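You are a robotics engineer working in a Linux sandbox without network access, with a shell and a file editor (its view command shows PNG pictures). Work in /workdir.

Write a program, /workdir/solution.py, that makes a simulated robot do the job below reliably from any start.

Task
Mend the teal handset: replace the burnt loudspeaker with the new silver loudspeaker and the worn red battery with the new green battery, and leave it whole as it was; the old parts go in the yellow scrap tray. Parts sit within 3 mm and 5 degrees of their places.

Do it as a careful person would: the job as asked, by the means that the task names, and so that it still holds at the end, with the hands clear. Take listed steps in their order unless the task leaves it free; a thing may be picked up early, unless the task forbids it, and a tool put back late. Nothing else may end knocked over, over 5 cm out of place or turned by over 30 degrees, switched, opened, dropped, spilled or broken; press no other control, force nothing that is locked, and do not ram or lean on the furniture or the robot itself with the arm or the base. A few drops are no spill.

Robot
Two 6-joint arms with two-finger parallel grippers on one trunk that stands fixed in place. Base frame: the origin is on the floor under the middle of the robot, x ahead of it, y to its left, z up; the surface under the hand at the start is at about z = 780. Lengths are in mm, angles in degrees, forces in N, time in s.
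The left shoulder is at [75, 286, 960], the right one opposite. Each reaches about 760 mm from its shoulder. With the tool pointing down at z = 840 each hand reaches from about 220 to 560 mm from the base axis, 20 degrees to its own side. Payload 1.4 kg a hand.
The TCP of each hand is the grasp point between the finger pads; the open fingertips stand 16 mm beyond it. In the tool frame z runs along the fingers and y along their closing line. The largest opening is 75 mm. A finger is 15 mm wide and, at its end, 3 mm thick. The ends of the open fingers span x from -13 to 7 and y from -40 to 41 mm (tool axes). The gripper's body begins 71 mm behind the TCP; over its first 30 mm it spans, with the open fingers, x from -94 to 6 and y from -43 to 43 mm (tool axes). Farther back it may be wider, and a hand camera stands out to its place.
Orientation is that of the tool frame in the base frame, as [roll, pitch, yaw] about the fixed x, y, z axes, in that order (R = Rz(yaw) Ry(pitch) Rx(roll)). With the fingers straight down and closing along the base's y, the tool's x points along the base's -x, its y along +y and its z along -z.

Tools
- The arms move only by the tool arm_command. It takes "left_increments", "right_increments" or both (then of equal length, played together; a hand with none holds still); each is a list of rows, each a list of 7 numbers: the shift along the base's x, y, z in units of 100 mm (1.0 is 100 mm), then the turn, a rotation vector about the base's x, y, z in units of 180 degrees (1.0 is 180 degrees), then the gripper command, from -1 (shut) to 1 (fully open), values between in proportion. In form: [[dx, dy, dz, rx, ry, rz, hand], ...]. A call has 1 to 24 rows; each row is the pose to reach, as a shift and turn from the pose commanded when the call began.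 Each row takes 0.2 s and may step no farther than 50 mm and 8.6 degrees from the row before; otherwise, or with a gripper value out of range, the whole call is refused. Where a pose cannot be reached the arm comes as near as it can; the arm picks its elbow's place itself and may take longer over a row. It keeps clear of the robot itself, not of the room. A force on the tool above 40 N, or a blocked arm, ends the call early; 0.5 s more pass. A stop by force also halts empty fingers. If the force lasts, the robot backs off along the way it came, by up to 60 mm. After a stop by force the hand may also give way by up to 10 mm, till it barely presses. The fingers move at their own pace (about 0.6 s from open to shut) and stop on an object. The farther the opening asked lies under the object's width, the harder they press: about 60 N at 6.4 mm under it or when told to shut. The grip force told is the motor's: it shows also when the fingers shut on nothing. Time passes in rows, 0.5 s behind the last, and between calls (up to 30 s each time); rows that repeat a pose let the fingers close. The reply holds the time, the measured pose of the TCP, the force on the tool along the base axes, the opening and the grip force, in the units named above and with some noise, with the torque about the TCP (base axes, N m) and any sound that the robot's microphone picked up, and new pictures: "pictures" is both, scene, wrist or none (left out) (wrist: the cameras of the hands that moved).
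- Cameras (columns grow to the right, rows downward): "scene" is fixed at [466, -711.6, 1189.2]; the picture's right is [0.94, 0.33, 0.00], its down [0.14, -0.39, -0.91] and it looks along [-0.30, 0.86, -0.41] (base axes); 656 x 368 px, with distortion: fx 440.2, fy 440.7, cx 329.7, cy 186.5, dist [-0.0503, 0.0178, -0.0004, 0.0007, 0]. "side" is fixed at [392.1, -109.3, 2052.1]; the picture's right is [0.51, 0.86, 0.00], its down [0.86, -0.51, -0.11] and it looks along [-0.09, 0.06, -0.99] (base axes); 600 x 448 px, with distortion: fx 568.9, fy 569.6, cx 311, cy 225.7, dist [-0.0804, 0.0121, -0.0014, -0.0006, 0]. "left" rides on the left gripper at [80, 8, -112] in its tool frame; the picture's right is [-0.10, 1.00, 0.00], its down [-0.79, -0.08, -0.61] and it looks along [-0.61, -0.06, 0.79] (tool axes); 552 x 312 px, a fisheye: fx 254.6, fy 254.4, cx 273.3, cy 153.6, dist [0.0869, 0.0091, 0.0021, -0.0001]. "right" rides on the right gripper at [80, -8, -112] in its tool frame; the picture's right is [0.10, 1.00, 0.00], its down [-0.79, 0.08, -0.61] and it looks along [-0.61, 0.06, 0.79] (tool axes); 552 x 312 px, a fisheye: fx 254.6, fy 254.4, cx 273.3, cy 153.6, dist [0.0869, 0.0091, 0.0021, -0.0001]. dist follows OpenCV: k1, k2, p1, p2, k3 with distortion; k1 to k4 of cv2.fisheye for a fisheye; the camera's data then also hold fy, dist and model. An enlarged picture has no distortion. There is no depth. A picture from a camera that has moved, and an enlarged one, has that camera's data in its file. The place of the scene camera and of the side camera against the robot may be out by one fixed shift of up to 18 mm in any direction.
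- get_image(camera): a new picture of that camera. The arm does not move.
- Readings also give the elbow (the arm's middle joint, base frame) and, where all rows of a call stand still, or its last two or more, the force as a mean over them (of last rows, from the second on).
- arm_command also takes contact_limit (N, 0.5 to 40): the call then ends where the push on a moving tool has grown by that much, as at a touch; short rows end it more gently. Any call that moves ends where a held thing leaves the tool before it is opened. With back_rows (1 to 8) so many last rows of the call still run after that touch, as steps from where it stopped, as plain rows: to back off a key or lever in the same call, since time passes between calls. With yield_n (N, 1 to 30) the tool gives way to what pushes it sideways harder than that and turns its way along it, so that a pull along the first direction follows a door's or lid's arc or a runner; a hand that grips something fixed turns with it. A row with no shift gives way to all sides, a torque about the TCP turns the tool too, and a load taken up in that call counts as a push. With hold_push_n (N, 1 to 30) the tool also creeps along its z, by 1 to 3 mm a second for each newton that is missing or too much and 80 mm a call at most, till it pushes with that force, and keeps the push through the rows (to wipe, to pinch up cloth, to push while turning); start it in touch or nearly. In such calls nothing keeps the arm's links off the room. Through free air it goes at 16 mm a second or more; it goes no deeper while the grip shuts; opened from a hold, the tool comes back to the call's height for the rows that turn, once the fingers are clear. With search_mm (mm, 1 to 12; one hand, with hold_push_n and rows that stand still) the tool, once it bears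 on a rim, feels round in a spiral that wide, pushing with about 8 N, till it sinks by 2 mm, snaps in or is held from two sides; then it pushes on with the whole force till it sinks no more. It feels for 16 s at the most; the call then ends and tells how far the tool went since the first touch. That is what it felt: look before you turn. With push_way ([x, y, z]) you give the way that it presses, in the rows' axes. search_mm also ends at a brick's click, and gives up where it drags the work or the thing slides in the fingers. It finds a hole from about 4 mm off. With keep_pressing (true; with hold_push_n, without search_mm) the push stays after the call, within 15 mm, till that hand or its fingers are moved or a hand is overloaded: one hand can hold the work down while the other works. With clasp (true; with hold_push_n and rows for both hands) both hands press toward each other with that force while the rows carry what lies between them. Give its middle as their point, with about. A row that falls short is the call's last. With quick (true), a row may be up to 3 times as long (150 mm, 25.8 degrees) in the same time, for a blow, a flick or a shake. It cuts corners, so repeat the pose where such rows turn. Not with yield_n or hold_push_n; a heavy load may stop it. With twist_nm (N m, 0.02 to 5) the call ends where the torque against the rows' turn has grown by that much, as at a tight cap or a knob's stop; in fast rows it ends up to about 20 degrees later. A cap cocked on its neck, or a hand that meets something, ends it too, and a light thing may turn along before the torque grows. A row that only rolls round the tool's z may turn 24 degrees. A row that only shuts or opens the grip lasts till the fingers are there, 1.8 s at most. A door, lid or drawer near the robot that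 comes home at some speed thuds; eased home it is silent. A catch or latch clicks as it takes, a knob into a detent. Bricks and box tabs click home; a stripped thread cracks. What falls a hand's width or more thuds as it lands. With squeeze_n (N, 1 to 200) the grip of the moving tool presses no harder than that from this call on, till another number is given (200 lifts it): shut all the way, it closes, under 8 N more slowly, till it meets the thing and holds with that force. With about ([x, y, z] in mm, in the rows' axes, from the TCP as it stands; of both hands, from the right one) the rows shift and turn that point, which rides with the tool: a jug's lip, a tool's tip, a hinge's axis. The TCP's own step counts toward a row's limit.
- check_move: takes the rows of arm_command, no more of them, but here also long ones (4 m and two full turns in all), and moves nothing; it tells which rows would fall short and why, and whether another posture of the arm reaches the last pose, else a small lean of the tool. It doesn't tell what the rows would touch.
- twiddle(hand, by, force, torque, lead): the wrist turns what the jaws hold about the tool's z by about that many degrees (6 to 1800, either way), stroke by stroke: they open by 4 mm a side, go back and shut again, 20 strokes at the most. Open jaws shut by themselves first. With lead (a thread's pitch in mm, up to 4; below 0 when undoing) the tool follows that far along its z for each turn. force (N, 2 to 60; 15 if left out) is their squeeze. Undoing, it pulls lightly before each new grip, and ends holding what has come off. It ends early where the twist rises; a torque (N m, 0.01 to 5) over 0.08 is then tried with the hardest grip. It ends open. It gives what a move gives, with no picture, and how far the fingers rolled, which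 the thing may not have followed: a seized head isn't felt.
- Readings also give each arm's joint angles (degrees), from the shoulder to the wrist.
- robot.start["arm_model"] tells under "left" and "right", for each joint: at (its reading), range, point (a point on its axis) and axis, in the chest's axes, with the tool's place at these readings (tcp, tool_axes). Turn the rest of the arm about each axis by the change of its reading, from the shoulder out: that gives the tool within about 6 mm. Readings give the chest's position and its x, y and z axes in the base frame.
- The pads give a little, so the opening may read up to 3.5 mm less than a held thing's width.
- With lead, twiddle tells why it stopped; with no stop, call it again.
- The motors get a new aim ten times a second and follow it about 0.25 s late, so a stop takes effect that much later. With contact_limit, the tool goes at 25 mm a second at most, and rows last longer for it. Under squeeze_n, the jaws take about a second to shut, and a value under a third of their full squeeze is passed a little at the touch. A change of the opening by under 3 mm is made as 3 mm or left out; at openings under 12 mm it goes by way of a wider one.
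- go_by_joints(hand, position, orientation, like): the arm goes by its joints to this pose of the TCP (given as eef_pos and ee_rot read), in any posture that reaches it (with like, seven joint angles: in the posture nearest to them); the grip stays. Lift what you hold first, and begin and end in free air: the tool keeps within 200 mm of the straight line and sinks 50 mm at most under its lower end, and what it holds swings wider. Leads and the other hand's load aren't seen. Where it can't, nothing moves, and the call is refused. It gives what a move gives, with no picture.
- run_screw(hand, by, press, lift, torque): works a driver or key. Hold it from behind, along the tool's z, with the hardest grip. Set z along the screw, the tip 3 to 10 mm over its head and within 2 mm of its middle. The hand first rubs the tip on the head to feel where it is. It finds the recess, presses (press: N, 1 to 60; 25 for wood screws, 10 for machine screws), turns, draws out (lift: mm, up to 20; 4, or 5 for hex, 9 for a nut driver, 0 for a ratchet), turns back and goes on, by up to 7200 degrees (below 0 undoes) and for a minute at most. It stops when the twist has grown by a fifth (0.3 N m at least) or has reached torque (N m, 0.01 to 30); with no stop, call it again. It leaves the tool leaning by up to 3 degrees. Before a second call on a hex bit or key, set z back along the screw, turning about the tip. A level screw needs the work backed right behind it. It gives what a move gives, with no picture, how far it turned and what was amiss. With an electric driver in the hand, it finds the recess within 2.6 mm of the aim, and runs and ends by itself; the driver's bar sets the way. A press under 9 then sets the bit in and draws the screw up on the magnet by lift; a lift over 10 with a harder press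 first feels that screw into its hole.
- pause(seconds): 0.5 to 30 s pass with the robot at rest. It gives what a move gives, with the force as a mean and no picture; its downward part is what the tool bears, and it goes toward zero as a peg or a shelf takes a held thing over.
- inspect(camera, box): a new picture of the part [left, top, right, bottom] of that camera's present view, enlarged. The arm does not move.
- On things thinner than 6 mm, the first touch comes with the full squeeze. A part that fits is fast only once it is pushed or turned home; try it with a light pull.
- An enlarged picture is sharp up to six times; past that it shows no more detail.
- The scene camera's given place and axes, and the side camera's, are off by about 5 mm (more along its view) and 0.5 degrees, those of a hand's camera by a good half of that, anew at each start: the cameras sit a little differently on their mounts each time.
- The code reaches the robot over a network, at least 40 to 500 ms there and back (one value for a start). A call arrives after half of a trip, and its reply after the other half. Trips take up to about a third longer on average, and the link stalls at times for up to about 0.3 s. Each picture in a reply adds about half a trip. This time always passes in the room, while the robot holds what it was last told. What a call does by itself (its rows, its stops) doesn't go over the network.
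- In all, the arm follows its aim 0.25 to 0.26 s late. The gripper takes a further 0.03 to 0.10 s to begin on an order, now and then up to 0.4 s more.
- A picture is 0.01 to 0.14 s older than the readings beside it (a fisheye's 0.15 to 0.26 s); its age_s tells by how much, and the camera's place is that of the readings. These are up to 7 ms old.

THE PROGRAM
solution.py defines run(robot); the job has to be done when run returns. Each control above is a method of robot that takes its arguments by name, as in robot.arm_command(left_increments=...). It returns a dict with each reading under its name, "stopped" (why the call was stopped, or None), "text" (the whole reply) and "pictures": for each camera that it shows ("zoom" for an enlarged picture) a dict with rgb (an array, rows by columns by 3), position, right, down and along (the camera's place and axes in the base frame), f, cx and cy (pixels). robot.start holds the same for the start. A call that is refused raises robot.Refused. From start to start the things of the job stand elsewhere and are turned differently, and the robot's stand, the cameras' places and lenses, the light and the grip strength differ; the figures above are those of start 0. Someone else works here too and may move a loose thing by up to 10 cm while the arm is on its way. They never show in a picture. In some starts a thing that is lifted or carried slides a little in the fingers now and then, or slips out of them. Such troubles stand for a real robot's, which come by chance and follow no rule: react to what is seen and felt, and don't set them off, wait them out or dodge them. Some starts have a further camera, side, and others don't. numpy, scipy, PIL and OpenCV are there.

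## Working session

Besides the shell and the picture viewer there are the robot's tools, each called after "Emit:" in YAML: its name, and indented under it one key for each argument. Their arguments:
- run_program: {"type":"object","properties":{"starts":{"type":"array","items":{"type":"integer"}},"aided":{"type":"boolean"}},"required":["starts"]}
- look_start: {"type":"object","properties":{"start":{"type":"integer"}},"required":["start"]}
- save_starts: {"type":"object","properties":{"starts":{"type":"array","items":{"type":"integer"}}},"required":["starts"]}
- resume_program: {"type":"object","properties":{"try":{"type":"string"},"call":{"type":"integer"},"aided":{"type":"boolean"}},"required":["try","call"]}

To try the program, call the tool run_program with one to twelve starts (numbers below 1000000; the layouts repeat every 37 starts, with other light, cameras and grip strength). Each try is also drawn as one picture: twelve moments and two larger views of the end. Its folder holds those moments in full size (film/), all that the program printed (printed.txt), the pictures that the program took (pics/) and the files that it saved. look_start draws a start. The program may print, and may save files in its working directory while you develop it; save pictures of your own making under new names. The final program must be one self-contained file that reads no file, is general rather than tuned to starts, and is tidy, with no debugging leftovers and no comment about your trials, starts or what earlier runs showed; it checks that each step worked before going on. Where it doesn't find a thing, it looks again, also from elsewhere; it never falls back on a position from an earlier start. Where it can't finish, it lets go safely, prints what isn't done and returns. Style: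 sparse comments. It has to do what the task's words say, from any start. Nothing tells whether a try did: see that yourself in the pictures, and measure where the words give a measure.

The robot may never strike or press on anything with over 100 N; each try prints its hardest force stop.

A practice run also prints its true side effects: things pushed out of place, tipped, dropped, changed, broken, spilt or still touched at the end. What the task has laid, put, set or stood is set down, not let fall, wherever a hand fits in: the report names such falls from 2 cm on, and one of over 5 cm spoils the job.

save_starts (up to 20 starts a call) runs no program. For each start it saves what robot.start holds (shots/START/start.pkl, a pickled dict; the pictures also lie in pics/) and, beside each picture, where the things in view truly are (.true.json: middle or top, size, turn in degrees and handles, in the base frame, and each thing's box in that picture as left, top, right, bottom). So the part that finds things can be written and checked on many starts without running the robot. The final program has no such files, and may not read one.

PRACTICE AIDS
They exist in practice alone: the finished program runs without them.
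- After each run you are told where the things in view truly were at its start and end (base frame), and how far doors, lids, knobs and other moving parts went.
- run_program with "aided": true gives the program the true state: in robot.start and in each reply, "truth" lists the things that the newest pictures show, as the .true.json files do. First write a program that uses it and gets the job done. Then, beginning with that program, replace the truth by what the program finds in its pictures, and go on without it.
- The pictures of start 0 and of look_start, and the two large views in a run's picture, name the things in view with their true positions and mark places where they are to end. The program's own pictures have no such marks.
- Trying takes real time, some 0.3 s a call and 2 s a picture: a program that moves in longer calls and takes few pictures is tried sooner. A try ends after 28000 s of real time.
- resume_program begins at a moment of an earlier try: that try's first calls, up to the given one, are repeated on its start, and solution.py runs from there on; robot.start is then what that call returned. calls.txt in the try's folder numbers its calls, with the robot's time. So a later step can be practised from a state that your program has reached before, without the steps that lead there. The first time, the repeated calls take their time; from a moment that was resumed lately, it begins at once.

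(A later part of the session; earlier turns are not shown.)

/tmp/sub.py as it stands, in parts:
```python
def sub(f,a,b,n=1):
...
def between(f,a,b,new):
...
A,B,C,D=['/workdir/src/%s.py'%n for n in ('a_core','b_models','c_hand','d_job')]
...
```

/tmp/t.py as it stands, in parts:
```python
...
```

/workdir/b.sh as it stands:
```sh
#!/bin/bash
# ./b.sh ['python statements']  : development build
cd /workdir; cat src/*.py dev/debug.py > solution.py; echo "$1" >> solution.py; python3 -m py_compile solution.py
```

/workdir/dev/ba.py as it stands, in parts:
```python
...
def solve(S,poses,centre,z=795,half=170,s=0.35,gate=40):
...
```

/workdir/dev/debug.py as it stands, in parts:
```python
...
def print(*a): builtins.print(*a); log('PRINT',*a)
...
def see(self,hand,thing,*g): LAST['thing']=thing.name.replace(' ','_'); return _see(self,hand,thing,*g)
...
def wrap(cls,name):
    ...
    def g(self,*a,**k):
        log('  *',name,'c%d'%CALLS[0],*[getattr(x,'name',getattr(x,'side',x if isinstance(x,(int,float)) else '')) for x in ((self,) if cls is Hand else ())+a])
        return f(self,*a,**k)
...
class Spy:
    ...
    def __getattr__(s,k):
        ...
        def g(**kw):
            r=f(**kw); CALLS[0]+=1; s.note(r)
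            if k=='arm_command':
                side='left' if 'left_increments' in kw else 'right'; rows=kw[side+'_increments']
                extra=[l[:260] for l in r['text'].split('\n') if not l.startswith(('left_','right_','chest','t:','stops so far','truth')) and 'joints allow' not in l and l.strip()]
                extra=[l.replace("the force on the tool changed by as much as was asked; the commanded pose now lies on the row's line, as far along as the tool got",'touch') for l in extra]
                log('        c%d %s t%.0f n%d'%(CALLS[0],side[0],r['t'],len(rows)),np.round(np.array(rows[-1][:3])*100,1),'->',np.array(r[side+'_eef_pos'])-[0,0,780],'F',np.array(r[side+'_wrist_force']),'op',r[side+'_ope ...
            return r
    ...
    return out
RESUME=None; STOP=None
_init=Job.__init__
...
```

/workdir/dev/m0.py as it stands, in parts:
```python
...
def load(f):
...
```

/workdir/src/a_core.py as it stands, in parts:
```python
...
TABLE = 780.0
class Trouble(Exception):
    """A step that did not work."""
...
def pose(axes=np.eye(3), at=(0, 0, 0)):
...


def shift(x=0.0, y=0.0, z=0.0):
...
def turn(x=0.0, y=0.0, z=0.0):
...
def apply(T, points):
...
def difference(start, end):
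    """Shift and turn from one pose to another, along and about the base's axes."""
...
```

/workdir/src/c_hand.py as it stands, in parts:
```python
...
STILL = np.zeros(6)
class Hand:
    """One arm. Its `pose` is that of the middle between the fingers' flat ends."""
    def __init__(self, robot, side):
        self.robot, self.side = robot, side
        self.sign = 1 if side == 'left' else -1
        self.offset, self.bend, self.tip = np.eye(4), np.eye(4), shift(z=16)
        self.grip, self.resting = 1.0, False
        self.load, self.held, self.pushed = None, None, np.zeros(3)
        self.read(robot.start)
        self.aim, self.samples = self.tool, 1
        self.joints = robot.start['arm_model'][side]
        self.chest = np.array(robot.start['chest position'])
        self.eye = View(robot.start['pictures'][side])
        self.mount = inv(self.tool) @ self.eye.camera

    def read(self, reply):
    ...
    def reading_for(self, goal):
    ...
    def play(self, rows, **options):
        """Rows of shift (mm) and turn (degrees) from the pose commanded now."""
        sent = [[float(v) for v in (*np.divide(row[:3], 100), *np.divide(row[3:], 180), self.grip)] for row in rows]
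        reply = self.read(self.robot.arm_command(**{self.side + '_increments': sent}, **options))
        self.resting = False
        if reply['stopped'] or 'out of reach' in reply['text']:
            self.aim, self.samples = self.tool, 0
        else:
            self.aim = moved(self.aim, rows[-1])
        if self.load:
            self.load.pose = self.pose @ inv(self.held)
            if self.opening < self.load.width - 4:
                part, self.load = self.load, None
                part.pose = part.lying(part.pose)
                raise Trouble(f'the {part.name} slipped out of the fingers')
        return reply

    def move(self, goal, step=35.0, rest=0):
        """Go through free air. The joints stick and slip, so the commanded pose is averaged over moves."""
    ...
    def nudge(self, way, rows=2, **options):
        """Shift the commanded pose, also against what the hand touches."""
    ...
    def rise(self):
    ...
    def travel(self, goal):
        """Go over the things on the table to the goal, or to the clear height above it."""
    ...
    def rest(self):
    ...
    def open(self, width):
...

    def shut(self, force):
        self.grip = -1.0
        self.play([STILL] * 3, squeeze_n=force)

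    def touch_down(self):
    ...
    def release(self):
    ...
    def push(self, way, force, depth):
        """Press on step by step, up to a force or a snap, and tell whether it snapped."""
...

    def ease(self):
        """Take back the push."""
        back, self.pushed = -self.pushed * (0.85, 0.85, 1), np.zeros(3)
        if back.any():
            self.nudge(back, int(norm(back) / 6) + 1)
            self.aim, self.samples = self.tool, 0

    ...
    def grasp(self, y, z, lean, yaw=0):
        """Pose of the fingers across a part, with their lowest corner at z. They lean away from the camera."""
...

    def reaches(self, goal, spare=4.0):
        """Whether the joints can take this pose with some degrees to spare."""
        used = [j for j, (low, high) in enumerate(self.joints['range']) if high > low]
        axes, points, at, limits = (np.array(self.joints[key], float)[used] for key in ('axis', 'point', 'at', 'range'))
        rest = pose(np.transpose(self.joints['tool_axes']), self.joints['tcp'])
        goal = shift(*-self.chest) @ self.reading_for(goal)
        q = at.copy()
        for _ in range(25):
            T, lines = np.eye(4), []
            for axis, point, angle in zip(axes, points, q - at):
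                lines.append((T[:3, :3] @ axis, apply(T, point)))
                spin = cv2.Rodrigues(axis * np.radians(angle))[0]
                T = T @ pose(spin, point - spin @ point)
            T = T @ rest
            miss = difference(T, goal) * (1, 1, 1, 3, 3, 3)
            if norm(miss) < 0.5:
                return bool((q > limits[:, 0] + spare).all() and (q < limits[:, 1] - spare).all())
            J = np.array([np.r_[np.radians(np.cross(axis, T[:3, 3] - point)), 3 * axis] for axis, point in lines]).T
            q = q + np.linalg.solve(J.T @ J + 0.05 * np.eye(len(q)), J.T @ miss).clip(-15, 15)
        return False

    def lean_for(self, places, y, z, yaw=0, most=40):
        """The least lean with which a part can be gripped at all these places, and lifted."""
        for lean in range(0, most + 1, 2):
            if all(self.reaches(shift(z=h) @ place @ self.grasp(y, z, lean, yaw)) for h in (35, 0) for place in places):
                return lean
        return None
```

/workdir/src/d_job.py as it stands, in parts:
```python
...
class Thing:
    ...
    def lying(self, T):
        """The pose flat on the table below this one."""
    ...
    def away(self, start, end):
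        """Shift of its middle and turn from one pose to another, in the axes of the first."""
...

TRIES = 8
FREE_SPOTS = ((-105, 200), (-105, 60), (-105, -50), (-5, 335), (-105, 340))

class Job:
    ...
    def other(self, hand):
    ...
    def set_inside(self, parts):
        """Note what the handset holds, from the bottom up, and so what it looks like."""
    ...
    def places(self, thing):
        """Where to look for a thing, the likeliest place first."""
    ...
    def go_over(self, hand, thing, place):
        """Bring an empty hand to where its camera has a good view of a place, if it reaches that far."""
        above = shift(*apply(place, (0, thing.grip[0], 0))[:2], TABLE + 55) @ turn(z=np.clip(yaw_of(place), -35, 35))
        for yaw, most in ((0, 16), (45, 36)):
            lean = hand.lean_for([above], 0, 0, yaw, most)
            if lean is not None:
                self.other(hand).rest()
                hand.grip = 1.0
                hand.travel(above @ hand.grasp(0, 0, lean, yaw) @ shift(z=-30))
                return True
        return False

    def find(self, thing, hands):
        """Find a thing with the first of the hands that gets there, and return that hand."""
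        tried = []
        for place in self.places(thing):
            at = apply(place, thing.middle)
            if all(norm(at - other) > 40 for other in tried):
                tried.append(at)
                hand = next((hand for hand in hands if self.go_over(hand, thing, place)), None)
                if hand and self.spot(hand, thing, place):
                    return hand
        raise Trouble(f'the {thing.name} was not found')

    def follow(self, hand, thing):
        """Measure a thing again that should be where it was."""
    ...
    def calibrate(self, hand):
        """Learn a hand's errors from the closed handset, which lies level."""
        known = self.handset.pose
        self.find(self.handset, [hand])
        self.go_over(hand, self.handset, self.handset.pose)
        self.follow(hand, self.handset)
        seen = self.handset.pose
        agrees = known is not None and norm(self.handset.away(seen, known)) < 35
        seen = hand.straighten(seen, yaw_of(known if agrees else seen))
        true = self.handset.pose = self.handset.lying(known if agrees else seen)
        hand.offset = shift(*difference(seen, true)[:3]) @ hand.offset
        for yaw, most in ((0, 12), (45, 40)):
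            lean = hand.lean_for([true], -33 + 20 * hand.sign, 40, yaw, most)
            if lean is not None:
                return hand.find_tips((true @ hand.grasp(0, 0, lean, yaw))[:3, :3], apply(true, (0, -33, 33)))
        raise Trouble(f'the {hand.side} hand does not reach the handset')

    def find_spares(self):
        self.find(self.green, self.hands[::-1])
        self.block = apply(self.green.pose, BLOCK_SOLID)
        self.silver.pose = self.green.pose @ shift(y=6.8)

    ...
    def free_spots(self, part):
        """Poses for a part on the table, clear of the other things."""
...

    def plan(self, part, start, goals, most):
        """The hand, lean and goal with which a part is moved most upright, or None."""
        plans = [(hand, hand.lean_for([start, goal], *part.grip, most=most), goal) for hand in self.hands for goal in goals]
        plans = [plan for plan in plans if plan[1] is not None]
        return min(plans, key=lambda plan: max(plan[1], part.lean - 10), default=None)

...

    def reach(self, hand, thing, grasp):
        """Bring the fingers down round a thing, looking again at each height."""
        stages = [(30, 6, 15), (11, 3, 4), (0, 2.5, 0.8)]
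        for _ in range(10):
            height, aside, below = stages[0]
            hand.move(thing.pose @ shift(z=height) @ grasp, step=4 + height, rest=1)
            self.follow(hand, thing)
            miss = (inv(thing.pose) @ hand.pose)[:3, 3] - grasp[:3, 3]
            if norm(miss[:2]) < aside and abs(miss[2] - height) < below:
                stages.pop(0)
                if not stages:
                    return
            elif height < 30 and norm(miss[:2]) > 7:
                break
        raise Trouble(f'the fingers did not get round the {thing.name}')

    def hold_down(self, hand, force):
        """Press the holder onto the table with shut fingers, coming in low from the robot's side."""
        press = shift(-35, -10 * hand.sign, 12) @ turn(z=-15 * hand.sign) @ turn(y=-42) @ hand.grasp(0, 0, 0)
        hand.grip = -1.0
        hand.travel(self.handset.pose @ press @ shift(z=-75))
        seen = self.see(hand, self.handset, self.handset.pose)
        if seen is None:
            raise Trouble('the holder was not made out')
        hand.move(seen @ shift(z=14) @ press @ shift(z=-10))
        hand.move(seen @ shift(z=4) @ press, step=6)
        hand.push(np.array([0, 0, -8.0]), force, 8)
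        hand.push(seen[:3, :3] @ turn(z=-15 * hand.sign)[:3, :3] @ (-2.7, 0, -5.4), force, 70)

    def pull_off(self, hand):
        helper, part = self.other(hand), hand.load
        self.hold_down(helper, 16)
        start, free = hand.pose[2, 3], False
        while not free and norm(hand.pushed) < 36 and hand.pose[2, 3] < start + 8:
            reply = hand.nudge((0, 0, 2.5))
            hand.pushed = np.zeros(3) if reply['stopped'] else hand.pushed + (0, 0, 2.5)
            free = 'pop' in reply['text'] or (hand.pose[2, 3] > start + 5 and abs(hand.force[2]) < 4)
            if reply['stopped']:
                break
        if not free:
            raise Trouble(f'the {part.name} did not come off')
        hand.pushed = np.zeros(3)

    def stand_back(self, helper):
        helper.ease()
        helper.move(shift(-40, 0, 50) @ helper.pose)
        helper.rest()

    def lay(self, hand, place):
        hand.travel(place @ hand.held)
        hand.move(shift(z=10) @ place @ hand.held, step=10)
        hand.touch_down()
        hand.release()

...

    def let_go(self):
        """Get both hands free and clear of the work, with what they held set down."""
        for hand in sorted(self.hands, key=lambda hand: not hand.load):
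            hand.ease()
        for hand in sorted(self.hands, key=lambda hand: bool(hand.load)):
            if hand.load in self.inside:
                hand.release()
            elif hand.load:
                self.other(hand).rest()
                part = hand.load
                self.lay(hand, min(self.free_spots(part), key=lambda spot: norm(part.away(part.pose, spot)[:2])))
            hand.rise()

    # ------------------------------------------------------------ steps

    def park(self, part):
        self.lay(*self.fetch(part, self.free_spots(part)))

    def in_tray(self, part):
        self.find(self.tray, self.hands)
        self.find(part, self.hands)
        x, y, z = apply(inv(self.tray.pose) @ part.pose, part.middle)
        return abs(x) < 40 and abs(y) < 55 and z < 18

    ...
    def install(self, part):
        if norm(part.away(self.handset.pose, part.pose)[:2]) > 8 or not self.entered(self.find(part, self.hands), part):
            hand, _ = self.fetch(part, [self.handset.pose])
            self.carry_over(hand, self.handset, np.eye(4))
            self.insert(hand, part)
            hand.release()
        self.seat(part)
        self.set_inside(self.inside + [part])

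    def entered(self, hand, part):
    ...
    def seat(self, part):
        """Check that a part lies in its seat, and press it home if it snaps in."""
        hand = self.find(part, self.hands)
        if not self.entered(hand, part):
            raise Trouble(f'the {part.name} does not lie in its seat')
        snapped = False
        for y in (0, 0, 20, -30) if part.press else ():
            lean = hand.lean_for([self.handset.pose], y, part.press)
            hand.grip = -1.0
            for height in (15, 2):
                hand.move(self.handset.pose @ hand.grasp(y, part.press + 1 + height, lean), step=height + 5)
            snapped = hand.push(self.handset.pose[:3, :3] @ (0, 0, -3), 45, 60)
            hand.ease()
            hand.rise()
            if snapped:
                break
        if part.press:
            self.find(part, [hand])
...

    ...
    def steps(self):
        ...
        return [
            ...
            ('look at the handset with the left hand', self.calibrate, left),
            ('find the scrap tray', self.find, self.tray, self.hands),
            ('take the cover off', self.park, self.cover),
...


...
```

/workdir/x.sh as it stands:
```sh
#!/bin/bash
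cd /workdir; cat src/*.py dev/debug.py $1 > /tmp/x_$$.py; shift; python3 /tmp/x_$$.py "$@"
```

```bash
cd /workdir && cat > /tmp/e.py <<'E'
exec(open('/tmp/sub.py').read())
between(C,'    def reaches(self, goal','    def lean_for(','''    def angles(self, tool):
        """The joint angles at which the tool reads this pose, or None."""
        goal, q = shift(*-self.chest) @ tool, np.array([30.0, 45, 70, 60, 90, -45])
        for _ in range(25):
            T, lines = np.eye(4), []
            for axis, point, angle in zip(self.axes, self.points, q - self.home_angles):
                lines.append((T[:3, :3] @ axis, apply(T, point)))
                spin = cv2.Rodrigues(axis * np.radians(angle))[0]
                T = T @ pose(spin, point - spin @ point)
            T = T @ self.home
            miss = difference(T, goal) * (1, 1, 1, 3, 3, 3)
            if norm(miss) < 0.5:
                return q
            axes, points = np.array(lines).transpose(1, 0, 2)
            J = np.c_[np.radians(np.cross(axes, T[:3, 3] - points)), 3 * axes].T
            q = q + np.linalg.solve(J.T @ J + 0.05 * np.eye(len(q)), J.T @ miss).clip(-15, 15)
        return None

    def reaches(self, goal, spare=0):
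        """Whether the arm takes this pose with its elbow bent and its joints, as read and in truth, off their stops."""
        for tool, slack in ((goal @ inv(self.tip), 8 + spare), (self.reading_for(goal), 4)):
            q = self.angles(tool)
            if q is None or q[2] < 33 or (q < self.limits[:, 0] + slack).any() or (q > self.limits[:, 1] - slack).any():
                return False
        return True

''')
sub(C,"""        self.joints = robot.start['arm_model'][side]
""","""        arm = robot.start['arm_model'][side]
        used = [j for j, (low, high) in enumerate(arm['range']) if high > low]
        self.axes, self.points, self.home_angles, self.limits = (
            np.array(arm[key], float)[used] for key in ('axis', 'point', 'at', 'range'))
        self.home = pose(np.transpose(arm['tool_axes']), arm['tcp'])
""")
sub(C,"def lean_for(self, places, y, z, yaw=0, most=40):","def lean_for(self, places, y, z, yaw=0, most=40, spare=0):")
sub(C,"self.grasp(y, z, lean, yaw)) for h in (35, 0)","self.grasp(y, z, lean, yaw), spare) for h in (30, 0)")
E
cat /tmp/sub.py; python3 /tmp/e.py; cat > dev/arms.py <<'E'
import pickle
class R: start=pickle.load(open('/workdir/shots/0/start.pkl','rb'))
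L,Rr=Hand(R,'left'),Hand(R,'right')
def frames(h,q):
    T=shift(*h.chest); out=[]
    for axis,point,angle in zip(h.axes,h.points,q-h.home_angles):
        spin=cv2.Rodrigues(axis*np.radians(angle))[0]; T=T@pose(spin,point-spin@point); out.append(T)
    return out
def balls(h,P,opening=54):
    tool=P@inv(h.tip); q=h.angles(tool)
    if q is None: return None,None
    F=frames(h,q); p=[apply(F[i],h.points[i]) for i in range(6)]; a5=F[3][:3,:3]@h.axes[4]
    B=[]
    def cap(a,b,r,name):
        for s in np.linspace(0,1,max(2,int(norm(b-a)/12))): B.append((*(a+(b-a)*s),r,name))
    cap(p[1],p[2],38,0); cap(p[2],p[2],58,1); cap(p[2],p[3],32,2)
    c=apply(tool,(-44,0,-166)); out=p[4]-c; out/=norm(out)
    cap(p[3],c,36,3); cap(c,c+out*45,36,4); cap(c,apply(tool,(-44,0,-110)),32,5)
    for x in (-84,-44,-4):
        cap(apply(tool,(x,-33,-86)),apply(tool,(x,33,-86)),14,6)
    cap(apply(tool,(0,0,-125)),apply(tool,(80,0,-118)),16,7)
    for s in (1,-1):
        for x,z,t in ((0,14,2),(-5,0,3),(0,-10,4),(-25,-10,4),(0,-35,6),(-55,-35,6),(0,-60,7),(-85,-60,7)):
            B.append((*apply(tool,(x,s*(opening/2+t),z)),t+1,8))
    return np.array(B),q
NAMES='upper elbow fore link4 housing j6 body cam finger'.split()
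def gap(A,B):
    D=norm(A[:,None,:3]-B[None,:,:3],axis=2)-A[:,None,3]-B[None,:,3]
    arm=(A[:,None,4]<6)|(B[None,:,4]<6); res=[]
    for M in (arm,~arm):
        i,j=np.unravel_index(np.where(M,D,1e9).argmin(),D.shape); res.append('%4.0f %s/%s'%(D[i,j],NAMES[int(A[i,4])],NAMES[int(B[j,4])]))
    return res
HS=[(x,y) for x in (360,410,460,510) for y in (-100,-50,0,50,100)]
E
cat dev/arms.py > /tmp/t.py; cat >> /tmp/t.py <<'E'
for x,y in HS:
    H=shift(x,y,TABLE)
    builtins.print((x,y),*['%s cover %s bat %s spk %s/%s tray %s |'%(h.side[0],h.lean_for([H],12,26),h.lean_for([H],-9,25),h.lean_for([H],42,20),h.lean_for([H],42,20,30),h.lean_for([shift(-5,175,-18)@H],0,25)) for h in (L,Rr)])
H=shift(460,0,TABLE); A,_=balls(L,H@L.grasp(12,26,0))
P=pose((turn(z=15)@turn(y=-38)@Rr.grasp(0,0,0))[:3,:3],(353,-32,780+95))@Rr.tip
builtins.print('known contact',gap(A,balls(Rr,P,0)[0]))
E
time ./x.sh /tmp/t.py
```

```text
def sub(f,a,b,n=1):
    s=open(f).read(); assert s.count(a)>=1,(f,a); open(f,'w').write(s.replace(a,b) if n==0 else s.replace(a,b,n))
def between(f,a,b,new):
    s=open(f).read(); i=s.index(a); j=s.index(b,i); open(f,'w').write(s[:i]+new+s[j:])
A,B,C,D=['/workdir/src/%s.py'%n for n in ('a_core','b_models','c_hand','d_job')]
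G='/workdir/dev/debug.py'
(360, -100) l cover 6 bat 10 spk 0/0 tray 0 | r cover 0 bat 0 spk 0/0 tray 0 |
(360, -50) l cover 0 bat 0 spk 0/0 tray 0 | r cover 0 bat 0 spk 0/0 tray 12 |
(360, 0) l cover 0 bat 0 spk 0/0 tray 0 | r cover 0 bat 0 spk 0/0 tray 22 |
(360, 50) l cover 0 bat 0 spk 0/0 tray 0 | r cover 0 bat 0 spk 6/6 tray 32 |
(360, 100) l cover 0 bat 0 spk 0/0 tray 0 | r cover 10 bat 6 spk 18/16 tray None |
(410, -100) l cover 14 bat 20 spk 8/8 tray 0 | r cover 0 bat 0 spk 0/0 tray 10 |
(410, -50) l cover 4 bat 8 spk 0/0 tray 0 | r cover 0 bat 0 spk 0/0 tray 20 |
(410, 0) l cover 0 bat 0 spk 0/0 tray 0 | r cover 0 bat 0 spk 4/6 tray 30 |
(410, 50) l cover 0 bat 0 spk 0/0 tray 0 | r cover 10 bat 4 spk 16/14 tray None |
(410, 100) l cover 0 bat 0 spk 0/0 tray 0 | r cover 20 bat 16 spk 26/22 tray None |
(460, -100) l cover 26 bat 30 spk 20/16 tray 0 | r cover 0 bat 0 spk 0/0 tray 20 |
(460, -50) l cover 16 bat 20 spk 8/10 tray 0 | r cover 0 bat 0 spk 4/6 tray 30 |
(460, 0) l cover 4 bat 10 spk 0/2 tray 0 | r cover 10 bat 4 spk 16/14 tray 40 |
(460, 50) l cover 0 bat 0 spk 0/0 tray 0 | r cover 20 bat 16 spk 26/22 tray None |
(460, 100) l cover 0 bat 0 spk 0/0 tray 0 | r cover 30 bat 26 spk 36/30 tray None |
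(510, -100) l cover 40 bat None spk 34/26 tray 2 | r cover 4 bat 0 spk 10/10 tray 34 |
(510, -50) l cover 30 bat 34 spk 24/20 tray 0 | r cover 16 bat 10 spk 22/18 tray None |
(510, 0) l cover 20 bat 26 spk 14/12 tray 0 | r cover 26 bat 22 spk 30/24 tray None |
(510, 50) l cover 10 bat 14 spk 2/6 tray 0 | r cover 36 bat 32 spk 40/30 tray None |
(510, 100) l cover 0 bat 4 spk 0/0 tray 0 | r cover None bat 40 spk None/38 tray None |
known contact ['  21 elbow/housing', '  56 finger/finger']
real	0m6.146s
user	0m6.244s
sys	0m0.051s
```

```bash
cd /workdir && sed -i 's/q\[2\] < 33 or/q[2] < 38 or/' src/c_hand.py && cat dev/arms.py > /tmp/t.py; cat >> /tmp/t.py <<'E'
def press(h,th,ps,yh=10): return shift(-35,-yh*h.sign,12)@turn(z=-ps*h.sign)@turn(y=-th)@h.grasp(0,0,0)
for x,y in HS:
    H=shift(x,y,TABLE)
    ls=[(h.lean_for([H],12,26),i) for i,h in enumerate((L,Rr))]
    for l,i in ls:
        if l is None or l>max(20,min(a for a,_ in ls if a is not None)): continue
        w,h=(L,Rr)[i],(L,Rr)[1-i]
        A,_=balls(w,H@w.grasp(12,26,l))
        row=[]
        for th,ps in ((42,15),(45,30),(55,40),(60,35)):
            P=H@press(h,th,ps); B,q=balls(h,P,0)
            Q=P@shift(z=-70); Q=shift(z=max(0,TABLE+70-Q[2,3]))@Q; B2,q2=balls(h,Q,0)
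            if B is None or B2 is None: row.append('none'); continue
            g=gap(A,B); g2=gap(A,B2)
            wx=min(B[(B[:,4]>=3)][:,0]-B[(B[:,4]>=3)][:,3]); 
            row.append('%s %s h%s x%.0f q3 %.0f'%(g[0][:4],g2[0][:4],g[1][1:4],wx,q2[2]))
        builtins.print((x,y),w.side[0],l,' | '.join(row))
E
time ./x.sh /tmp/t.py
```

```text
(360, -100) l 6   48   73 h  9 x139 q3 150 |   48   75 h  9 x126 q3 163 |   59   80 h  9 x108 q3 179 |   70   85 h  9 x98 q3 181
(360, -100) r 0   60   40 h 20 x150 q3 98 |   55   77 h 17 x141 q3 118 |   60   77 h 15 x127 q3 136 |   71   85 h 17 x117 q3 136
(360, -50) l 0   49   68 h  9 x143 q3 139 |   47   73 h  9 x132 q3 153 |   57   76 h  9 x115 q3 170 |   68   82 h  9 x105 q3 171
(360, -50) r 0   60   61 h 20 x148 q3 113 |   55   77 h 17 x139 q3 131 |   60   77 h 15 x124 q3 148 |   71   85 h 17 x114 q3 148
(360, 0) l 0   49   78 h  9 x146 q3 127 |   47   73 h  9 x136 q3 143 |   57   76 h  9 x120 q3 159 |   68   82 h  9 x110 q3 160
(360, 0) r 0   60   61 h 20 x146 q3 127 |   55   77 h 17 x136 q3 143 |   60   77 h 15 x120 q3 159 |   71   85 h 17 x110 q3 160
(360, 50) l 0   49   72 h  9 x148 q3 113 |   47   73 h  9 x139 q3 131 |   57   76 h  9 x124 q3 148 |   68   82 h  9 x114 q3 148
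(360, 50) r 0   60   41 h 20 x143 q3 139 |   55   77 h 17 x132 q3 154 |   60   77 h 15 x115 q3 170 |   71   85 h 17 x105 q3 171
(360, 100) l 0   49   47 h  9 x150 q3 98 |   47   73 h  9 x141 q3 118 |   57   76 h  9 x127 q3 136 |   68   82 h  9 x117 q3 136
(360, 100) r 12   53   72 h 20 x139 q3 150 |   51   76 h 18 x126 q3 163 |   61   81 h 16 x108 q3 179 |   72   87 h 18 x98 q3 181
(410, -100) l 16   47   73 h  9 x182 q3 146 |   50   80 h 10 x169 q3 158 |   66   87 h 10 x150 q3 172 |   76   90 h 10 x139 q3 176
(410, -100) r 0   60   43 h 20 x195 q3 96 |   55   76 h 17 x185 q3 115 |   60   77 h 15 x170 q3 133 |   71   85 h 17 x159 q3 133
(410, -50) l 4   48   50 h  9 x186 q3 136 |   47   74 h  9 x175 q3 149 |   58   79 h  9 x157 q3 164 |   69   84 h  9 x146 q3 166
(410, -50) r 0   60   44 h 20 x193 q3 111 |   55   71 h 17 x182 q3 127 |   60   77 h 15 x167 q3 145 |   71   85 h 17 x156 q3 145
(410, 0) l 0   49   48 h  9 x190 q3 124 |   47   73 h  9 x179 q3 139 |   57   76 h  9 x162 q3 155 |   68   82 h  9 x151 q3 156
(410, 0) r 0   60   23 h 20 x190 q3 124 |   55   63 h 17 x179 q3 139 |   60   77 h 15 x162 q3 155 |   71   85 h 17 x151 q3 156
(410, 50) l 0   49   61 h  9 x193 q3 111 |   47   73 h  9 x182 q3 127 |   57   76 h  9 x167 q3 144 |   68   82 h  9 x156 q3 145
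(410, 50) r 10   54   49 h 20 x186 q3 136 |   52   76 h 18 x175 q3 149 |   61   80 h 16 x157 q3 164 |   71   87 h 18 x145 q3 167
(410, 100) l 0   49   53 h  9 x195 q3 96 |   47   73 h  9 x185 q3 115 |   57   76 h  9 x170 q3 133 |   68   82 h  9 x159 q3 133
(460, -100) r 0   60   24 h 20 x240 q3 91 |   55   49 h 17 x230 q3 110 |   60   77 h 15 x214 q3 128 |   71   85 h 17 x203 q3 129
(460, -50) l 18   48   59 h  9 x231 q3 130 |   51   82 h 10 x219 q3 143 |   67   88 h 10 x201 q3 157 |   78   92 h 10 x189 q3 160
(460, -50) r 0   51   -0 h 20 x238 q3 106 |   55   40 h 17 x227 q3 122 |   60   77 h 15 x210 q3 139 |   71   85 h 17 x199 q3 140
(460, 0) l 6   48   34 h  9 x235 q3 119 |   48   69 h  9 x223 q3 133 |   59   80 h  9 x206 q3 148 |   70   85 h  9 x194 q3 150
(460, 0) r 12   53   34 h 20 x235 q3 119 |   51   67 h 18 x223 q3 133 |   61   81 h 16 x206 q3 148 |   72   87 h 18 x194 q3 150
(460, 50) l 0   49   25 h  9 x238 q3 106 |   47   58 h  9 x227 q3 122 |   57   76 h  9 x210 q3 139 |   68   82 h  9 x199 q3 140
(460, 100) l 0   49   39 h  9 x240 q3 91 |   47   62 h  9 x230 q3 110 |   57   76 h  9 x214 q3 128 |   68   82 h  9 x203 q3 129
(510, -100) r 6   43   -3 h 21 x286 q3 84 |   53   29 h 18 x276 q3 103 |   60   79 h 16 x259 q3 121 |   71   81 h 18 x247 q3 122
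(510, -50) r 18   50   22 h 19 x283 q3 99 |   50   59 h 17 x273 q3 115 |   62   84 h 16 x256 q3 131 |   73   88 h 18 x243 q3 133
(510, 0) l 22   49   45 h  9 x280 q3 112 |   54   84 h 10 x269 q3 125 |   71   91 h 10 x252 q3 140 |   80   95 h 11 x239 q3 143
(510, 50) l 12   47   23 h  9 x284 q3 99 |   49   60 h  9 x273 q3 115 |   63   84 h 10 x256 q3 131 |   74   88 h 10 x243 q3 133
(510, 100) l 0   43   -4 h  9 x286 q3 84 |   47   30 h  9 x276 q3 103 |   57   76 h  9 x259 q3 121 |   68   82 h  9 x247 q3 122
real	0m1.972s
user	0m2.128s
sys	0m0.040s
```

```bash
cd /workdir && cat > /tmp/e.py <<'E'
exec(open('/tmp/sub.py').read())
# ---- hand
sub(C,"self.load, self.held, self.pushed = None, None, np.zeros(3)","self.load, self.held, self.stuck, self.pushed = None, None, False, np.zeros(3)")
sub(C,"""        part, self.load = self.load, None
        self.open(part.spread)
""","""        part, self.load, self.stuck = self.load, None, False
        self.open(part.spread)
""")
sub(C,"""                part, self.load = self.load, None
                part.pose""","""                part, self.load, self.stuck = self.load, None, False
                part.pose""")
sub(C,"""    def ease(self):
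        \"\"\"Take back the push.\"\"\"
""","""    def pull(self, force):
        \"\"\"Pull upwards step by step, up to a force, and tell whether the load came free.\"\"\"
        start = self.pose[2, 3]
        while self.stuck and self.pushed[2] < 40 and self.pose[2, 3] < start + 9:
            reply = self.nudge((0, 0, 2.5))
            self.pushed = np.zeros(3) if reply['stopped'] else self.pushed + (0, 0, 2.5)
            if 'pop' in reply['text'] or (self.pose[2, 3] > start + 5 and abs(self.force[2]) < 5):
                self.stuck, self.pushed = False, np.zeros(3)
            elif reply['stopped'] or -self.force[2] > force:
                break
        self.ease()
        return not self.stuck

    def ease(self):
        \"\"\"Take back the push or pull.\"\"\"
""")
# ---- job
sub(D,"TRIES = 8\n","Plan = namedtuple('Plan', 'lean yaw hand goal')\nTRIES = 8\n")
sub(D,"""        for yaw, most in ((0, 16), (45, 36)):
            lean = hand.lean_for([above], 0, 0, yaw, most)
""","""        for yaw, most in ((0, 24), (45, 40)):
            lean = hand.lean_for([above], 0, 0, yaw, most, spare=3)
""")
sub(D,"""    def find(self, thing, hands):
        \"\"\"Find a thing with the first of the hands that gets there, and return that hand.\"\"\"
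        tried = []
        for place in self.places(thing):
            at = apply(place, thing.middle)
            if all(norm(at - other) > 40 for other in tried):
                tried.append(at)
                hand = next((hand for hand in hands if self.go_over(hand, thing, place)), None)
""","""    def handiest(self, thing, place):
        \"\"\"The hands, the one that works most upright at a place first.\"\"\"
        leans = {hand: hand.lean_for([place], *thing.grip) for hand in self.hands}
        return sorted(self.hands, key=lambda hand: (90 if leans[hand] is None else leans[hand]) + 5 * hand.resting)

    def find(self, thing, hands=None):
        \"\"\"Find a thing with the first of the hands that gets there, and return that hand.\"\"\"
        tried = []
        for place in self.places(thing):
            at = apply(place, thing.middle)
            if all(norm(at - other) > 40 for other in tried):
                tried.append(at)
                hand = next((hand for hand in hands or self.handiest(thing, place) if self.go_over(hand, thing, place)), None)
""")
sub(D,"""        for yaw, most in ((0, 12), (45, 40)):
            lean = hand.lean_for([true], -33 + 20 * hand.sign, 40, yaw, most)
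""","""        for yaw, most in ((0, 24), (45, 44)):
            lean = hand.lean_for([true], -33 + 20 * hand.sign, 40, yaw, most)
""")
sub(D,"self.find(self.green, self.hands[::-1])","self.find(self.green)")
between(D,"    def plan(self, part","    def reach(self, hand",'''    def plan(self, part, start, goals):
        """How a part is moved most upright to one of the goals, or None."""
        plans = [Plan(hand.lean_for([start, goal], *part.grip, yaw), yaw, hand, goal)
                 for goal in goals for hand in self.hands for yaw in ((0,) if part.ends else (0, 30))]
        plans = [plan for plan in plans if plan.lean is not None]
        return min(plans, key=lambda plan: max(plan.lean, part.lean - 16) + plan.yaw / 10, default=None)

    def fetch(self, part, goals):
        """Take a part with a hand that can bring it to one of the goals, by way of the table if that is better."""
        start = self.handset.pose if part in self.inside else part.pose
        plan = self.plan(part, start, goals)
        if plan is None or plan.lean > part.lean:
            relays = [(self.plan(part, start, [spot]), self.plan(part, spot, goals)) for spot in self.free_spots(part)]
            first, second = min(filter(all, relays), key=lambda legs: legs[0].lean + legs[1].lean, default=(None, None))
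            if first and (plan is None or (first if part in self.inside else second).lean < plan.lean - 6):
                self.take(part, first, deeper=2 * (part is self.silver))
                self.lay(first.hand, first.goal)
                plan = second
        if plan is None:
            self.find(self.handset if part in self.inside else part)
            raise Trouble(f'the {part.name} is out of reach')
        self.take(part, plan)
        return plan.hand, plan.goal

    def take(self, part, plan, deeper=0):
        hand, thing = plan.hand, self.handset if part in self.inside else part
        expected = thing.pose
        if self.find(thing, [hand, self.other(hand)]) is not hand or norm(thing.away(expected, thing.pose)[:2]) > 30:
            raise Trouble(f'the {thing.name} has been moved')
        hand.grip = part.spread / 37.5 - 1
        self.reach(hand, thing, hand.grasp(part.grip[0], part.grip[1] - deeper, plan.lean, plan.yaw))
        hand.close_on(part)
        part.pose, hand.held = thing.pose, inv(thing.pose) @ hand.pose
        self.set_inside([other for other in self.inside if other is not part])
        if part.press and norm(part.away(self.handset.pose, part.pose)[:2]) < 25:
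            self.pull_off(hand)
        hand.rise()
        self.follow(hand, part)

''')
between(D,"    def hold_down(self","    def lay(self",'''    def hold_down(self, hand, force):
        """Press the holder onto the table with shut fingers, coming in low under the other arm."""
        at = self.handset.pose[:3, 3]
        room = np.clip(min((norm((at - hand.chest - hand.points[0])[:2]) - 395) / 90, (at[0] - 345) / 70), 0, 1)
        bearing = turn(z=-hand.sign * (18 + 22 * room))
        press = shift(-35, -10 * hand.sign, 12) @ bearing @ turn(y=-42 - 13 * room) @ hand.grasp(0, 0, 0)
        hand.grip = -1.0
        hand.travel(self.handset.pose @ press @ shift(z=-75))
        seen = self.see(hand, self.handset, self.handset.pose)
        if seen is None:
            raise Trouble('the holder was not made out')
        hand.move(seen @ shift(z=14) @ press @ shift(z=-10))
        hand.move(seen @ shift(z=4) @ press, step=6)
        if norm((inv(seen) @ hand.pose - press)[:2, 3]) < 6:
            hand.push(np.array([0, 0, -8.0]), force, 8)
            hand.push((seen @ bearing)[:3, :3] @ (-2.7, 0, -5.4), force, 70)
        if hand.force[2] < force / 2:
            raise Trouble('the holder could not be held down')

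    def pull_off(self, hand):
        """Pull a part off its catches; the other hand helps where the holder's weight is not enough."""
        hand.stuck = True
        if not hand.pull(11):
            helper = self.other(hand)
            self.hold_down(helper, 16)
            if not hand.pull(36):
                raise Trouble(f'the {hand.load.name} did not come off')
            self.stand_back(helper)

    def stand_back(self, helper):
        helper.ease()
        helper.move(shift(z=8) @ helper.pose @ shift(z=-70), step=20)
        helper.rest()

''')
between(D,"    def let_go(self)","    # ------------------------------------------------------------ steps",'''    def let_go(self):
        """Get both hands free and clear of the work, with what they held set down."""
        for hand in self.hands:
            if hand.pose[2, 2] > -0.8 and not hand.load and hand.grip < 0:
                self.stand_back(hand)
        for hand in self.hands:
            hand.ease()
            if hand.stuck:
                hand.release()
            elif hand.load:
                part = hand.load
                spots = [spot for spot in self.free_spots(part) if hand.reaches(spot @ hand.held)] or [part.lying(part.pose)]
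                self.lay(hand, min(spots, key=lambda spot: norm(part.away(part.pose, spot)[:2])))
            hand.rise()

''')
sub(D,"self.find(self.tray, self.hands)\n        self.find(part, self.hands)","self.find(part, [self.find(self.tray)])")
sub(D,"self.entered(self.find(part, self.hands), part)","self.entered(self.find(part), part)")
sub(D,"hand = self.find(part, self.hands)","hand = self.find(part)")
sub(D,"self.find, self.tray, self.hands)","self.find, self.tray)")
sub(C,'''    def shut(self, force):
        self.grip = -1.0
        self.play([STILL] * 3, squeeze_n=force)
''','''    def close_on(self, part):
        """Grip a part; where the fingers catch on its wider seat, try a little higher."""
        for _ in range(3):
            self.grip = -1.0
            self.play([STILL] * 3, squeeze_n=part.squeeze)
            excess = self.opening - part.width
            if abs(excess) < 1.3:
                self.load = part
                return
            self.open(part.spread)
            if excess < 0:
                break
            self.nudge((0, 0, 1))
        raise Trouble(f'the grip on the {part.name} was not right')
''')
sub(G,"""'op',r[side+'_opening'],""","""'op',r[side+'_opening'],'q%.0f/%.0f'%tuple(r[side+'_joint angles'][3:5]),""")
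sub(G,"""x if isinstance(x,(int,float)) else ''))""","""x if isinstance(x,(int,float)) else '%s lean %d yaw %d'%(x.hand.side,x.lean,x.yaw) if isinstance(x,Plan) else ''))""")
sub(G,"RESUME=None; STOP=None","""RESUME=None; STOP=None; HELP=False
_pull=Hand.pull
def pull(self,force): return False if HELP and force<20 else _pull(self,force)
Hand.pull=pull""")
E
python3 /tmp/e.py && ./b.sh 'TRIES=4; HELP=True'
```

```text
(no output)
```

Emit:
run_program:
  starts: [1,2,8,9,13,22]

```text
start 1: the program ran to its end; ended at 99 s after 87 calls; force stops 0; side effects: none; picture: runs/041_start1/film.png
truly, at the start (base frame, mm): silver loudspeaker middle [569.0, -84.0, 797.0], turned -102.0 degrees; green battery middle [557.0, -141.0, 797.0], turned -102.0 degrees; teal handset middle [510.0, 100.0, 797.0], turned -90.0 degrees; inner frame middle [510.0, 100.0, 805.0], turned -90.0 degrees; teal cover middle [510.0, 100.0, 809.0], turned -90.0 degrees; yellow scrap tray top [505.0, 290.0, 784.0], turned -90.0 degrees; yellow scrap tray middle [505.0, 290.0, 790.0], turned -90.0 degrees; steel phone holder middle [510.0, 100.0, 789.0], turned -90.0 degrees; spares block middle [555.0, -118.0, 787.0], turned -102.0 degrees; soldering iron middle [665.0, 226.0, 811.0], turned 0.0 degrees; speaker board middle [625.0, 100.0, 781.0], turned -90.0 degrees; iron rest middle [665.0, 235.0, 800.0], turned -90.0 degrees
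truly, at the end (base frame, mm): silver loudspeaker middle [569.0, -84.0, 797.0], turned -102.0 degrees; green battery middle [557.0, -141.0, 797.0], turned -102.0 degrees; teal handset middle [510.0, 100.0, 797.0], turned -90.0 degrees; inner frame middle [510.0, 100.0, 805.0], turned -90.0 degrees; teal cover middle [510.0, 100.0, 809.0], turned -90.0 degrees; yellow scrap tray top [505.0, 290.0, 784.0], turned -90.0 degrees; yellow scrap tray middle [505.0, 290.0, 790.0], turned -90.0 degrees; steel phone holder middle [510.0, 100.0, 789.0], turned -90.0 degrees; spares block middle [555.0, -118.0, 787.0], turned -102.0 degrees; soldering iron middle [665.0, 226.0, 811.0], turned 0.0 degrees; iron rest middle [665.0, 235.0, 800.0], turned -90.0 degrees
truly, parts that move: station heat knob turns from -120 (shut) to 120 (open) degrees: -120 at the start, -120 to -120 on the way, -120 at the end
Trying again: the holder was not made out.
Trying again: the holder was not made out.
Trying again: the holder was not made out.
Trying again: the holder was not made out.
Stopped, as it failed 4 times. Not done: take the cover off; scrap the red battery; take the inner frame off; scrap the burnt loudspeaker; fit the silver loudspeaker; fit the inner frame; fit the green battery; fit the cover.

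start 2: the program ran to its end; ended at 391 s after 435 calls; force stops 0; side effects: none; picture: runs/041_start2/film.png
truly, at the start (base frame, mm): silver loudspeaker middle [507.0, -185.0, 797.0], turned -70.0 degrees; green battery middle [527.0, -239.0, 797.0], turned -70.0 degrees; teal handset middle [460.0, 0.0, 797.0], turned -90.0 degrees; inner frame middle [460.0, 0.0, 805.0], turned -90.0 degrees; teal cover middle [460.0, 0.0, 809.0], turned -90.0 degrees; yellow scrap tray top [455.0, 190.0, 784.0], turned -90.0 degrees; yellow scrap tray middle [455.0, 190.0, 790.0], turned -90.0 degrees; steel phone holder middle [460.0, 0.0, 789.0], turned -90.0 degrees; speaker board middle [575.0, 0.0, 781.0], turned -90.0 degrees; soldering iron middle [615.0, 126.0, 811.0], turned 0.0 degrees; iron rest middle [615.0, 135.0, 800.0], turned -90.0 degrees; spares block middle [513.0, -220.0, 787.0], turned -70.0 degrees
truly, at the end (base frame, mm): silver loudspeaker middle [460.0, 42.0, 800.0], turned -91.0 degrees; green battery middle [460.0, -9.0, 806.0], turned -90.0 degrees; teal handset middle [460.0, 0.0, 797.0], turned -90.0 degrees; inner frame middle [460.0, 0.0, 805.0], turned -90.0 degrees; teal cover middle [460.0, 0.0, 809.0], turned -90.0 degrees; burnt loudspeaker middle [456.0, 235.0, 787.0], turned -90.0 degrees; worn red battery middle [456.0, 178.0, 787.0], turned -90.0 degrees; yellow scrap tray top [455.0, 190.0, 784.0], turned -90.0 degrees; yellow scrap tray middle [455.0, 190.0, 790.0], turned -90.0 degrees; spares block middle [513.0, -220.0, 787.0], turned -70.0 degrees; iron cord middle [602.0, 398.0, 786.0]; steel phone holder middle [460.0, 0.0, 789.0], turned -90.0 degrees; soldering iron middle [615.0,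 126.0, 811.0], turned 0.0 degrees; iron rest middle [615.0, 135.0, 800.0], turned -90.0 degrees
Trying again: the left fingertips were not made out.
Trying again: the left fingertips were not made out.
Trying again: the fingers did not get round the handset.
Trying again: the inner frame is not where it was.
Trying again: the inner frame has been moved.
The handset is mended and the old parts are in the scrap tray.

start 8: the program ran to its end; ended at 390 s after 385 calls; force stops 0; side effects: none; picture: runs/041_start8/film.png
truly, at the start (base frame, mm): silver loudspeaker middle [467.0, -104.0, 797.0], turned -76.0 degrees; green battery middle [481.0, -160.0, 797.0], turned -76.0 degrees; teal handset middle [510.0, 50.0, 797.0], turned -90.0 degrees; inner frame middle [510.0, 50.0, 805.0], turned -90.0 degrees; teal cover middle [510.0, 50.0, 809.0], turned -90.0 degrees; yellow scrap tray top [505.0, 240.0, 784.0], turned -90.0 degrees; yellow scrap tray middle [505.0, 240.0, 790.0], turned -90.0 degrees; steel phone holder middle [510.0, 50.0, 789.0], turned -90.0 degrees; speaker board middle [625.0, 50.0, 781.0], turned -90.0 degrees; spares block middle [470.0, -140.0, 787.0], turned -76.0 degrees; soldering iron middle [665.0, 176.0, 811.0], turned 0.0 degrees; iron rest middle [665.0, 185.0, 800.0], turned -90.0 degrees
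truly, at the end (base frame, mm): silver loudspeaker middle [510.0, 92.0, 800.0], turned -100.0 degrees; green battery middle [510.0, 41.0, 806.0], turned -90.0 degrees; teal handset middle [510.0, 50.0, 797.0], turned -90.0 degrees; inner frame middle [510.0, 50.0, 805.0], turned -90.0 degrees; teal cover middle [510.0, 50.0, 809.0], turned -90.0 degrees; burnt loudspeaker middle [505.0, 283.0, 787.0], turned -90.0 degrees; worn red battery middle [506.0, 228.0, 787.0], turned -90.0 degrees; yellow scrap tray top [505.0, 240.0, 784.0], turned -90.0 degrees; yellow scrap tray middle [505.0, 240.0, 790.0], turned -90.0 degrees; spares block middle [470.0, -140.0, 787.0], turned -76.0 degrees; steel phone holder middle [510.0, 50.0, 789.0], turned -90.0 degrees; iron cord middle [652.0, 448.0, 786.0]
truly, parts that move: station heat knob turns from -120 (shut) to 120 (open) degrees: -120 at the start, -120 to -120 on the way, -120 at the end; top drawer slides from 0 (shut) to 273 (open) mm: 0 at the start, 0 to 0 on the way, 0 at the end
Trying again: the left fingertips were not made out.
Trying again: the silver loudspeaker is not where it was.
Trying again: the silver loudspeaker has been moved.
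The handset is mended and the old parts are in the scrap tray.

start 9: the program ran to its end; ended at 327 s after 358 calls; force stops 0; side effects: none; picture: runs/041_start9/film.png
truly, at the start (base frame, mm): silver loudspeaker middle [268.0, -89.0, 797.0], turned -65.0 degrees; green battery middle [293.0, -141.0, 797.0], turned -65.0 degrees; teal handset middle [360.0, 100.0, 797.0], turned -90.0 degrees; inner frame middle [360.0, 100.0, 805.0], turned -90.0 degrees; teal cover middle [360.0, 100.0, 809.0], turned -90.0 degrees; yellow scrap tray top [355.0, 290.0, 784.0], turned -90.0 degrees; spares block middle [278.0, -124.0, 787.0], turned -65.0 degrees; yellow scrap tray middle [355.0, 290.0, 790.0], turned -90.0 degrees; steel phone holder middle [360.0, 100.0, 789.0], turned -90.0 degrees; soldering iron middle [515.0, 226.0, 811.0], turned 0.0 degrees; iron rest middle [515.0, 235.0, 800.0], turned -90.0 degrees; speaker board middle [475.0, 100.0, 781.0], turned -90.0 degrees; brass wool middle [625.0, 200.0, 794.0]; brass wool pot middle [625.0, 200.0, 795.0], turned -90.0 degrees; screw dish middle [645.0, 300.0, 787.0], turned -90.0 degrees; iron cord middle [502.0, 498.0, 786.0]
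truly, at the end (base frame, mm): silver loudspeaker middle [360.0, 142.0, 800.0], turned -92.0 degrees; green battery middle [360.0, 91.0, 806.0], turned -90.0 degrees; teal handset middle [360.0, 100.0, 797.0], turned -90.0 degrees; inner frame middle [360.0, 100.0, 805.0], turned -90.0 degrees; teal cover middle [360.0, 100.0, 809.0], turned -91.0 degrees; burnt loudspeaker middle [356.0, 331.0, 787.0], turned -90.0 degrees; worn red battery middle [356.0, 273.0, 787.0], turned -90.0 degrees; yellow scrap tray top [355.0, 290.0, 784.0], turned -90.0 degrees; yellow scrap tray middle [355.0, 290.0, 790.0], turned -90.0 degrees; spares block middle [278.0, -124.0, 787.0], turned -65.0 degrees; steel phone holder middle [360.0, 100.0, 789.0], turned -90.0 degrees; soldering iron middle [515.0, 226.0, 811.0], turned 0.0 degrees; iron rest middle [515.0, 235.0, 800.0], turned -90.0 degrees; iron cord middle [502.0, 498.0, 786.0]; speaker board middle [475.0, 100.0, 781.0], turned -90.0 degrees; brass wool middle [625.0, 200.0, 794.0]
truly, parts that move: station heat knob turns from -120 (shut) to 120 (open) degrees: -120 at the start, -120 to -120 on the way, -120 at the end
Trying again: the silver loudspeaker does not lie in its seat.
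The handset is mended and the old parts are in the scrap tray.

start 13: the program ran to its end; ended at 216 s after 187 calls; force stops 0; side effects: none; picture: runs/041_start13/film.png
truly, at the start (base frame, mm): silver loudspeaker middle [538.0, -230.0, 797.0], turned -84.0 degrees; green battery middle [545.0, -288.0, 797.0], turned -84.0 degrees; teal handset middle [460.0, -50.0, 797.0], turned -90.0 degrees; inner frame middle [460.0, -50.0, 805.0], turned -90.0 degrees; teal cover middle [460.0, -50.0, 809.0], turned -90.0 degrees; yellow scrap tray top [455.0, 140.0, 784.0], turned -90.0 degrees; steel phone holder middle [460.0, -50.0, 789.0], turned -90.0 degrees; yellow scrap tray middle [455.0, 140.0, 790.0], turned -90.0 degrees; spares block middle [536.0, -266.0, 787.0], turned -84.0 degrees; speaker board middle [575.0, -50.0, 781.0], turned -90.0 degrees; soldering iron middle [615.0, 76.0, 811.0], turned 0.0 degrees; iron rest middle [615.0, 85.0, 800.0], turned -90.0 degrees
truly, at the end (base frame, mm): silver loudspeaker middle [538.0, -230.0, 797.0], turned -84.0 degrees; green battery middle [545.0, -288.0, 797.0], turned -84.0 degrees; teal handset middle [460.0, -50.0, 797.0], turned -90.0 degrees; inner frame middle [460.0, -50.0, 805.0], turned -90.0 degrees; teal cover middle [359.0, 8.0, 784.0], turned -90.0 degrees; worn red battery middle [454.0, 126.0, 787.0], turned -90.0 degrees; yellow scrap tray top [455.0, 140.0, 784.0], turned -90.0 degrees; yellow scrap tray middle [455.0, 140.0, 790.0], turned -90.0 degrees; spares block middle [536.0, -266.0, 787.0], turned -84.0 degrees; steel phone holder middle [460.0, -50.0, 789.0], turned -90.0 degrees; iron cord middle [602.0, 348.0, 786.0]; speaker board middle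 [575.0, -50.0, 781.0], turned -90.0 degrees; soldering iron middle [615.0, 76.0, 811.0], turned 0.0 degrees
truly, parts that move: station heat knob turns from -120 (shut) to 120 (open) degrees: -120 at the start, -120 to -120 on the way, -120 at the end; top drawer slides from 0 (shut) to 273 (open) mm: 0 at the start, 0 to 0 on the way, 0 at the end
Trying again: the left fingertips were not made out.
Trying again: the holder was not made out.
Trying again: the holder was not made out.
Trying again: the holder was not made out.
Trying again: the holder was not made out.
Stopped, as it failed 4 times. Not done: take the inner frame off; scrap the burnt loudspeaker; fit the silver loudspeaker; fit the inner frame; fit the green battery; fit the cover.

start 22: the program ran to its end; ended at 362 s after 383 calls; force stops 0; side effects: none; picture: runs/041_start22/film.png
truly, at the start (base frame, mm): silver loudspeaker middle [461.0, -280.0, 797.0], turned -69.0 degrees; green battery middle [482.0, -334.0, 797.0], turned -69.0 degrees; teal handset middle [410.0, -100.0, 797.0], turned -90.0 degrees; inner frame middle [410.0, -100.0, 805.0], turned -90.0 degrees; teal cover middle [410.0, -100.0, 809.0], turned -90.0 degrees; yellow scrap tray top [405.0, 90.0, 784.0], turned -90.0 degrees; yellow scrap tray middle [405.0, 90.0, 790.0], turned -90.0 degrees; steel phone holder middle [410.0, -100.0, 789.0], turned -90.0 degrees; soldering iron middle [565.0, 26.0, 811.0], turned 0.0 degrees; speaker board middle [525.0, -100.0, 781.0], turned -90.0 degrees; iron rest middle [565.0, 35.0, 800.0], turned -90.0 degrees; spares block middle [469.0, -316.0, 787.0], turned -69.0 degrees; iron cord middle [552.0, 298.0, 786.0]
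truly, at the end (base frame, mm): silver loudspeaker middle [410.0, -58.0, 800.0], turned -90.0 degrees; green battery middle [410.0, -109.0, 806.0], turned -90.0 degrees; teal handset middle [410.0, -100.0, 797.0], turned -90.0 degrees; inner frame middle [410.0, -100.0, 805.0], turned -90.0 degrees; teal cover middle [305.0, 98.0, 784.0], turned -90.0 degrees; burnt loudspeaker middle [405.0, 127.0, 787.0], turned -90.0 degrees; worn red battery middle [406.0, 71.0, 787.0], turned -90.0 degrees; yellow scrap tray top [405.0, 90.0, 784.0], turned -90.0 degrees; spares block middle [469.0, -316.0, 787.0], turned -69.0 degrees; steel phone holder middle [410.0, -100.0, 789.0], turned -90.0 degrees; yellow scrap tray middle [405.0, 90.0, 790.0], turned -90.0 degrees; iron cord middle [552.0, 298.0, 786.0]; speaker board middle [525.0, -100.0, 781.0], turned -90.0 degrees; SIM adapter middle [632.0, 323.0, 781.0], turned 4.0 degrees; soldering iron middle [565.0, 26.0, 811.0], turned 0.0 degrees; plastic card middle [666.0, 356.0, 780.0], turned -178.0 degrees
Trying again: the fingers did not get round the cover.
Trying again: the fingers did not get round the cover.
Trying again: the fingers did not get round the cover.
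Trying again: the fingers did not get round the cover.
Stopped, as it failed 4 times. Not done: fit the cover.
```

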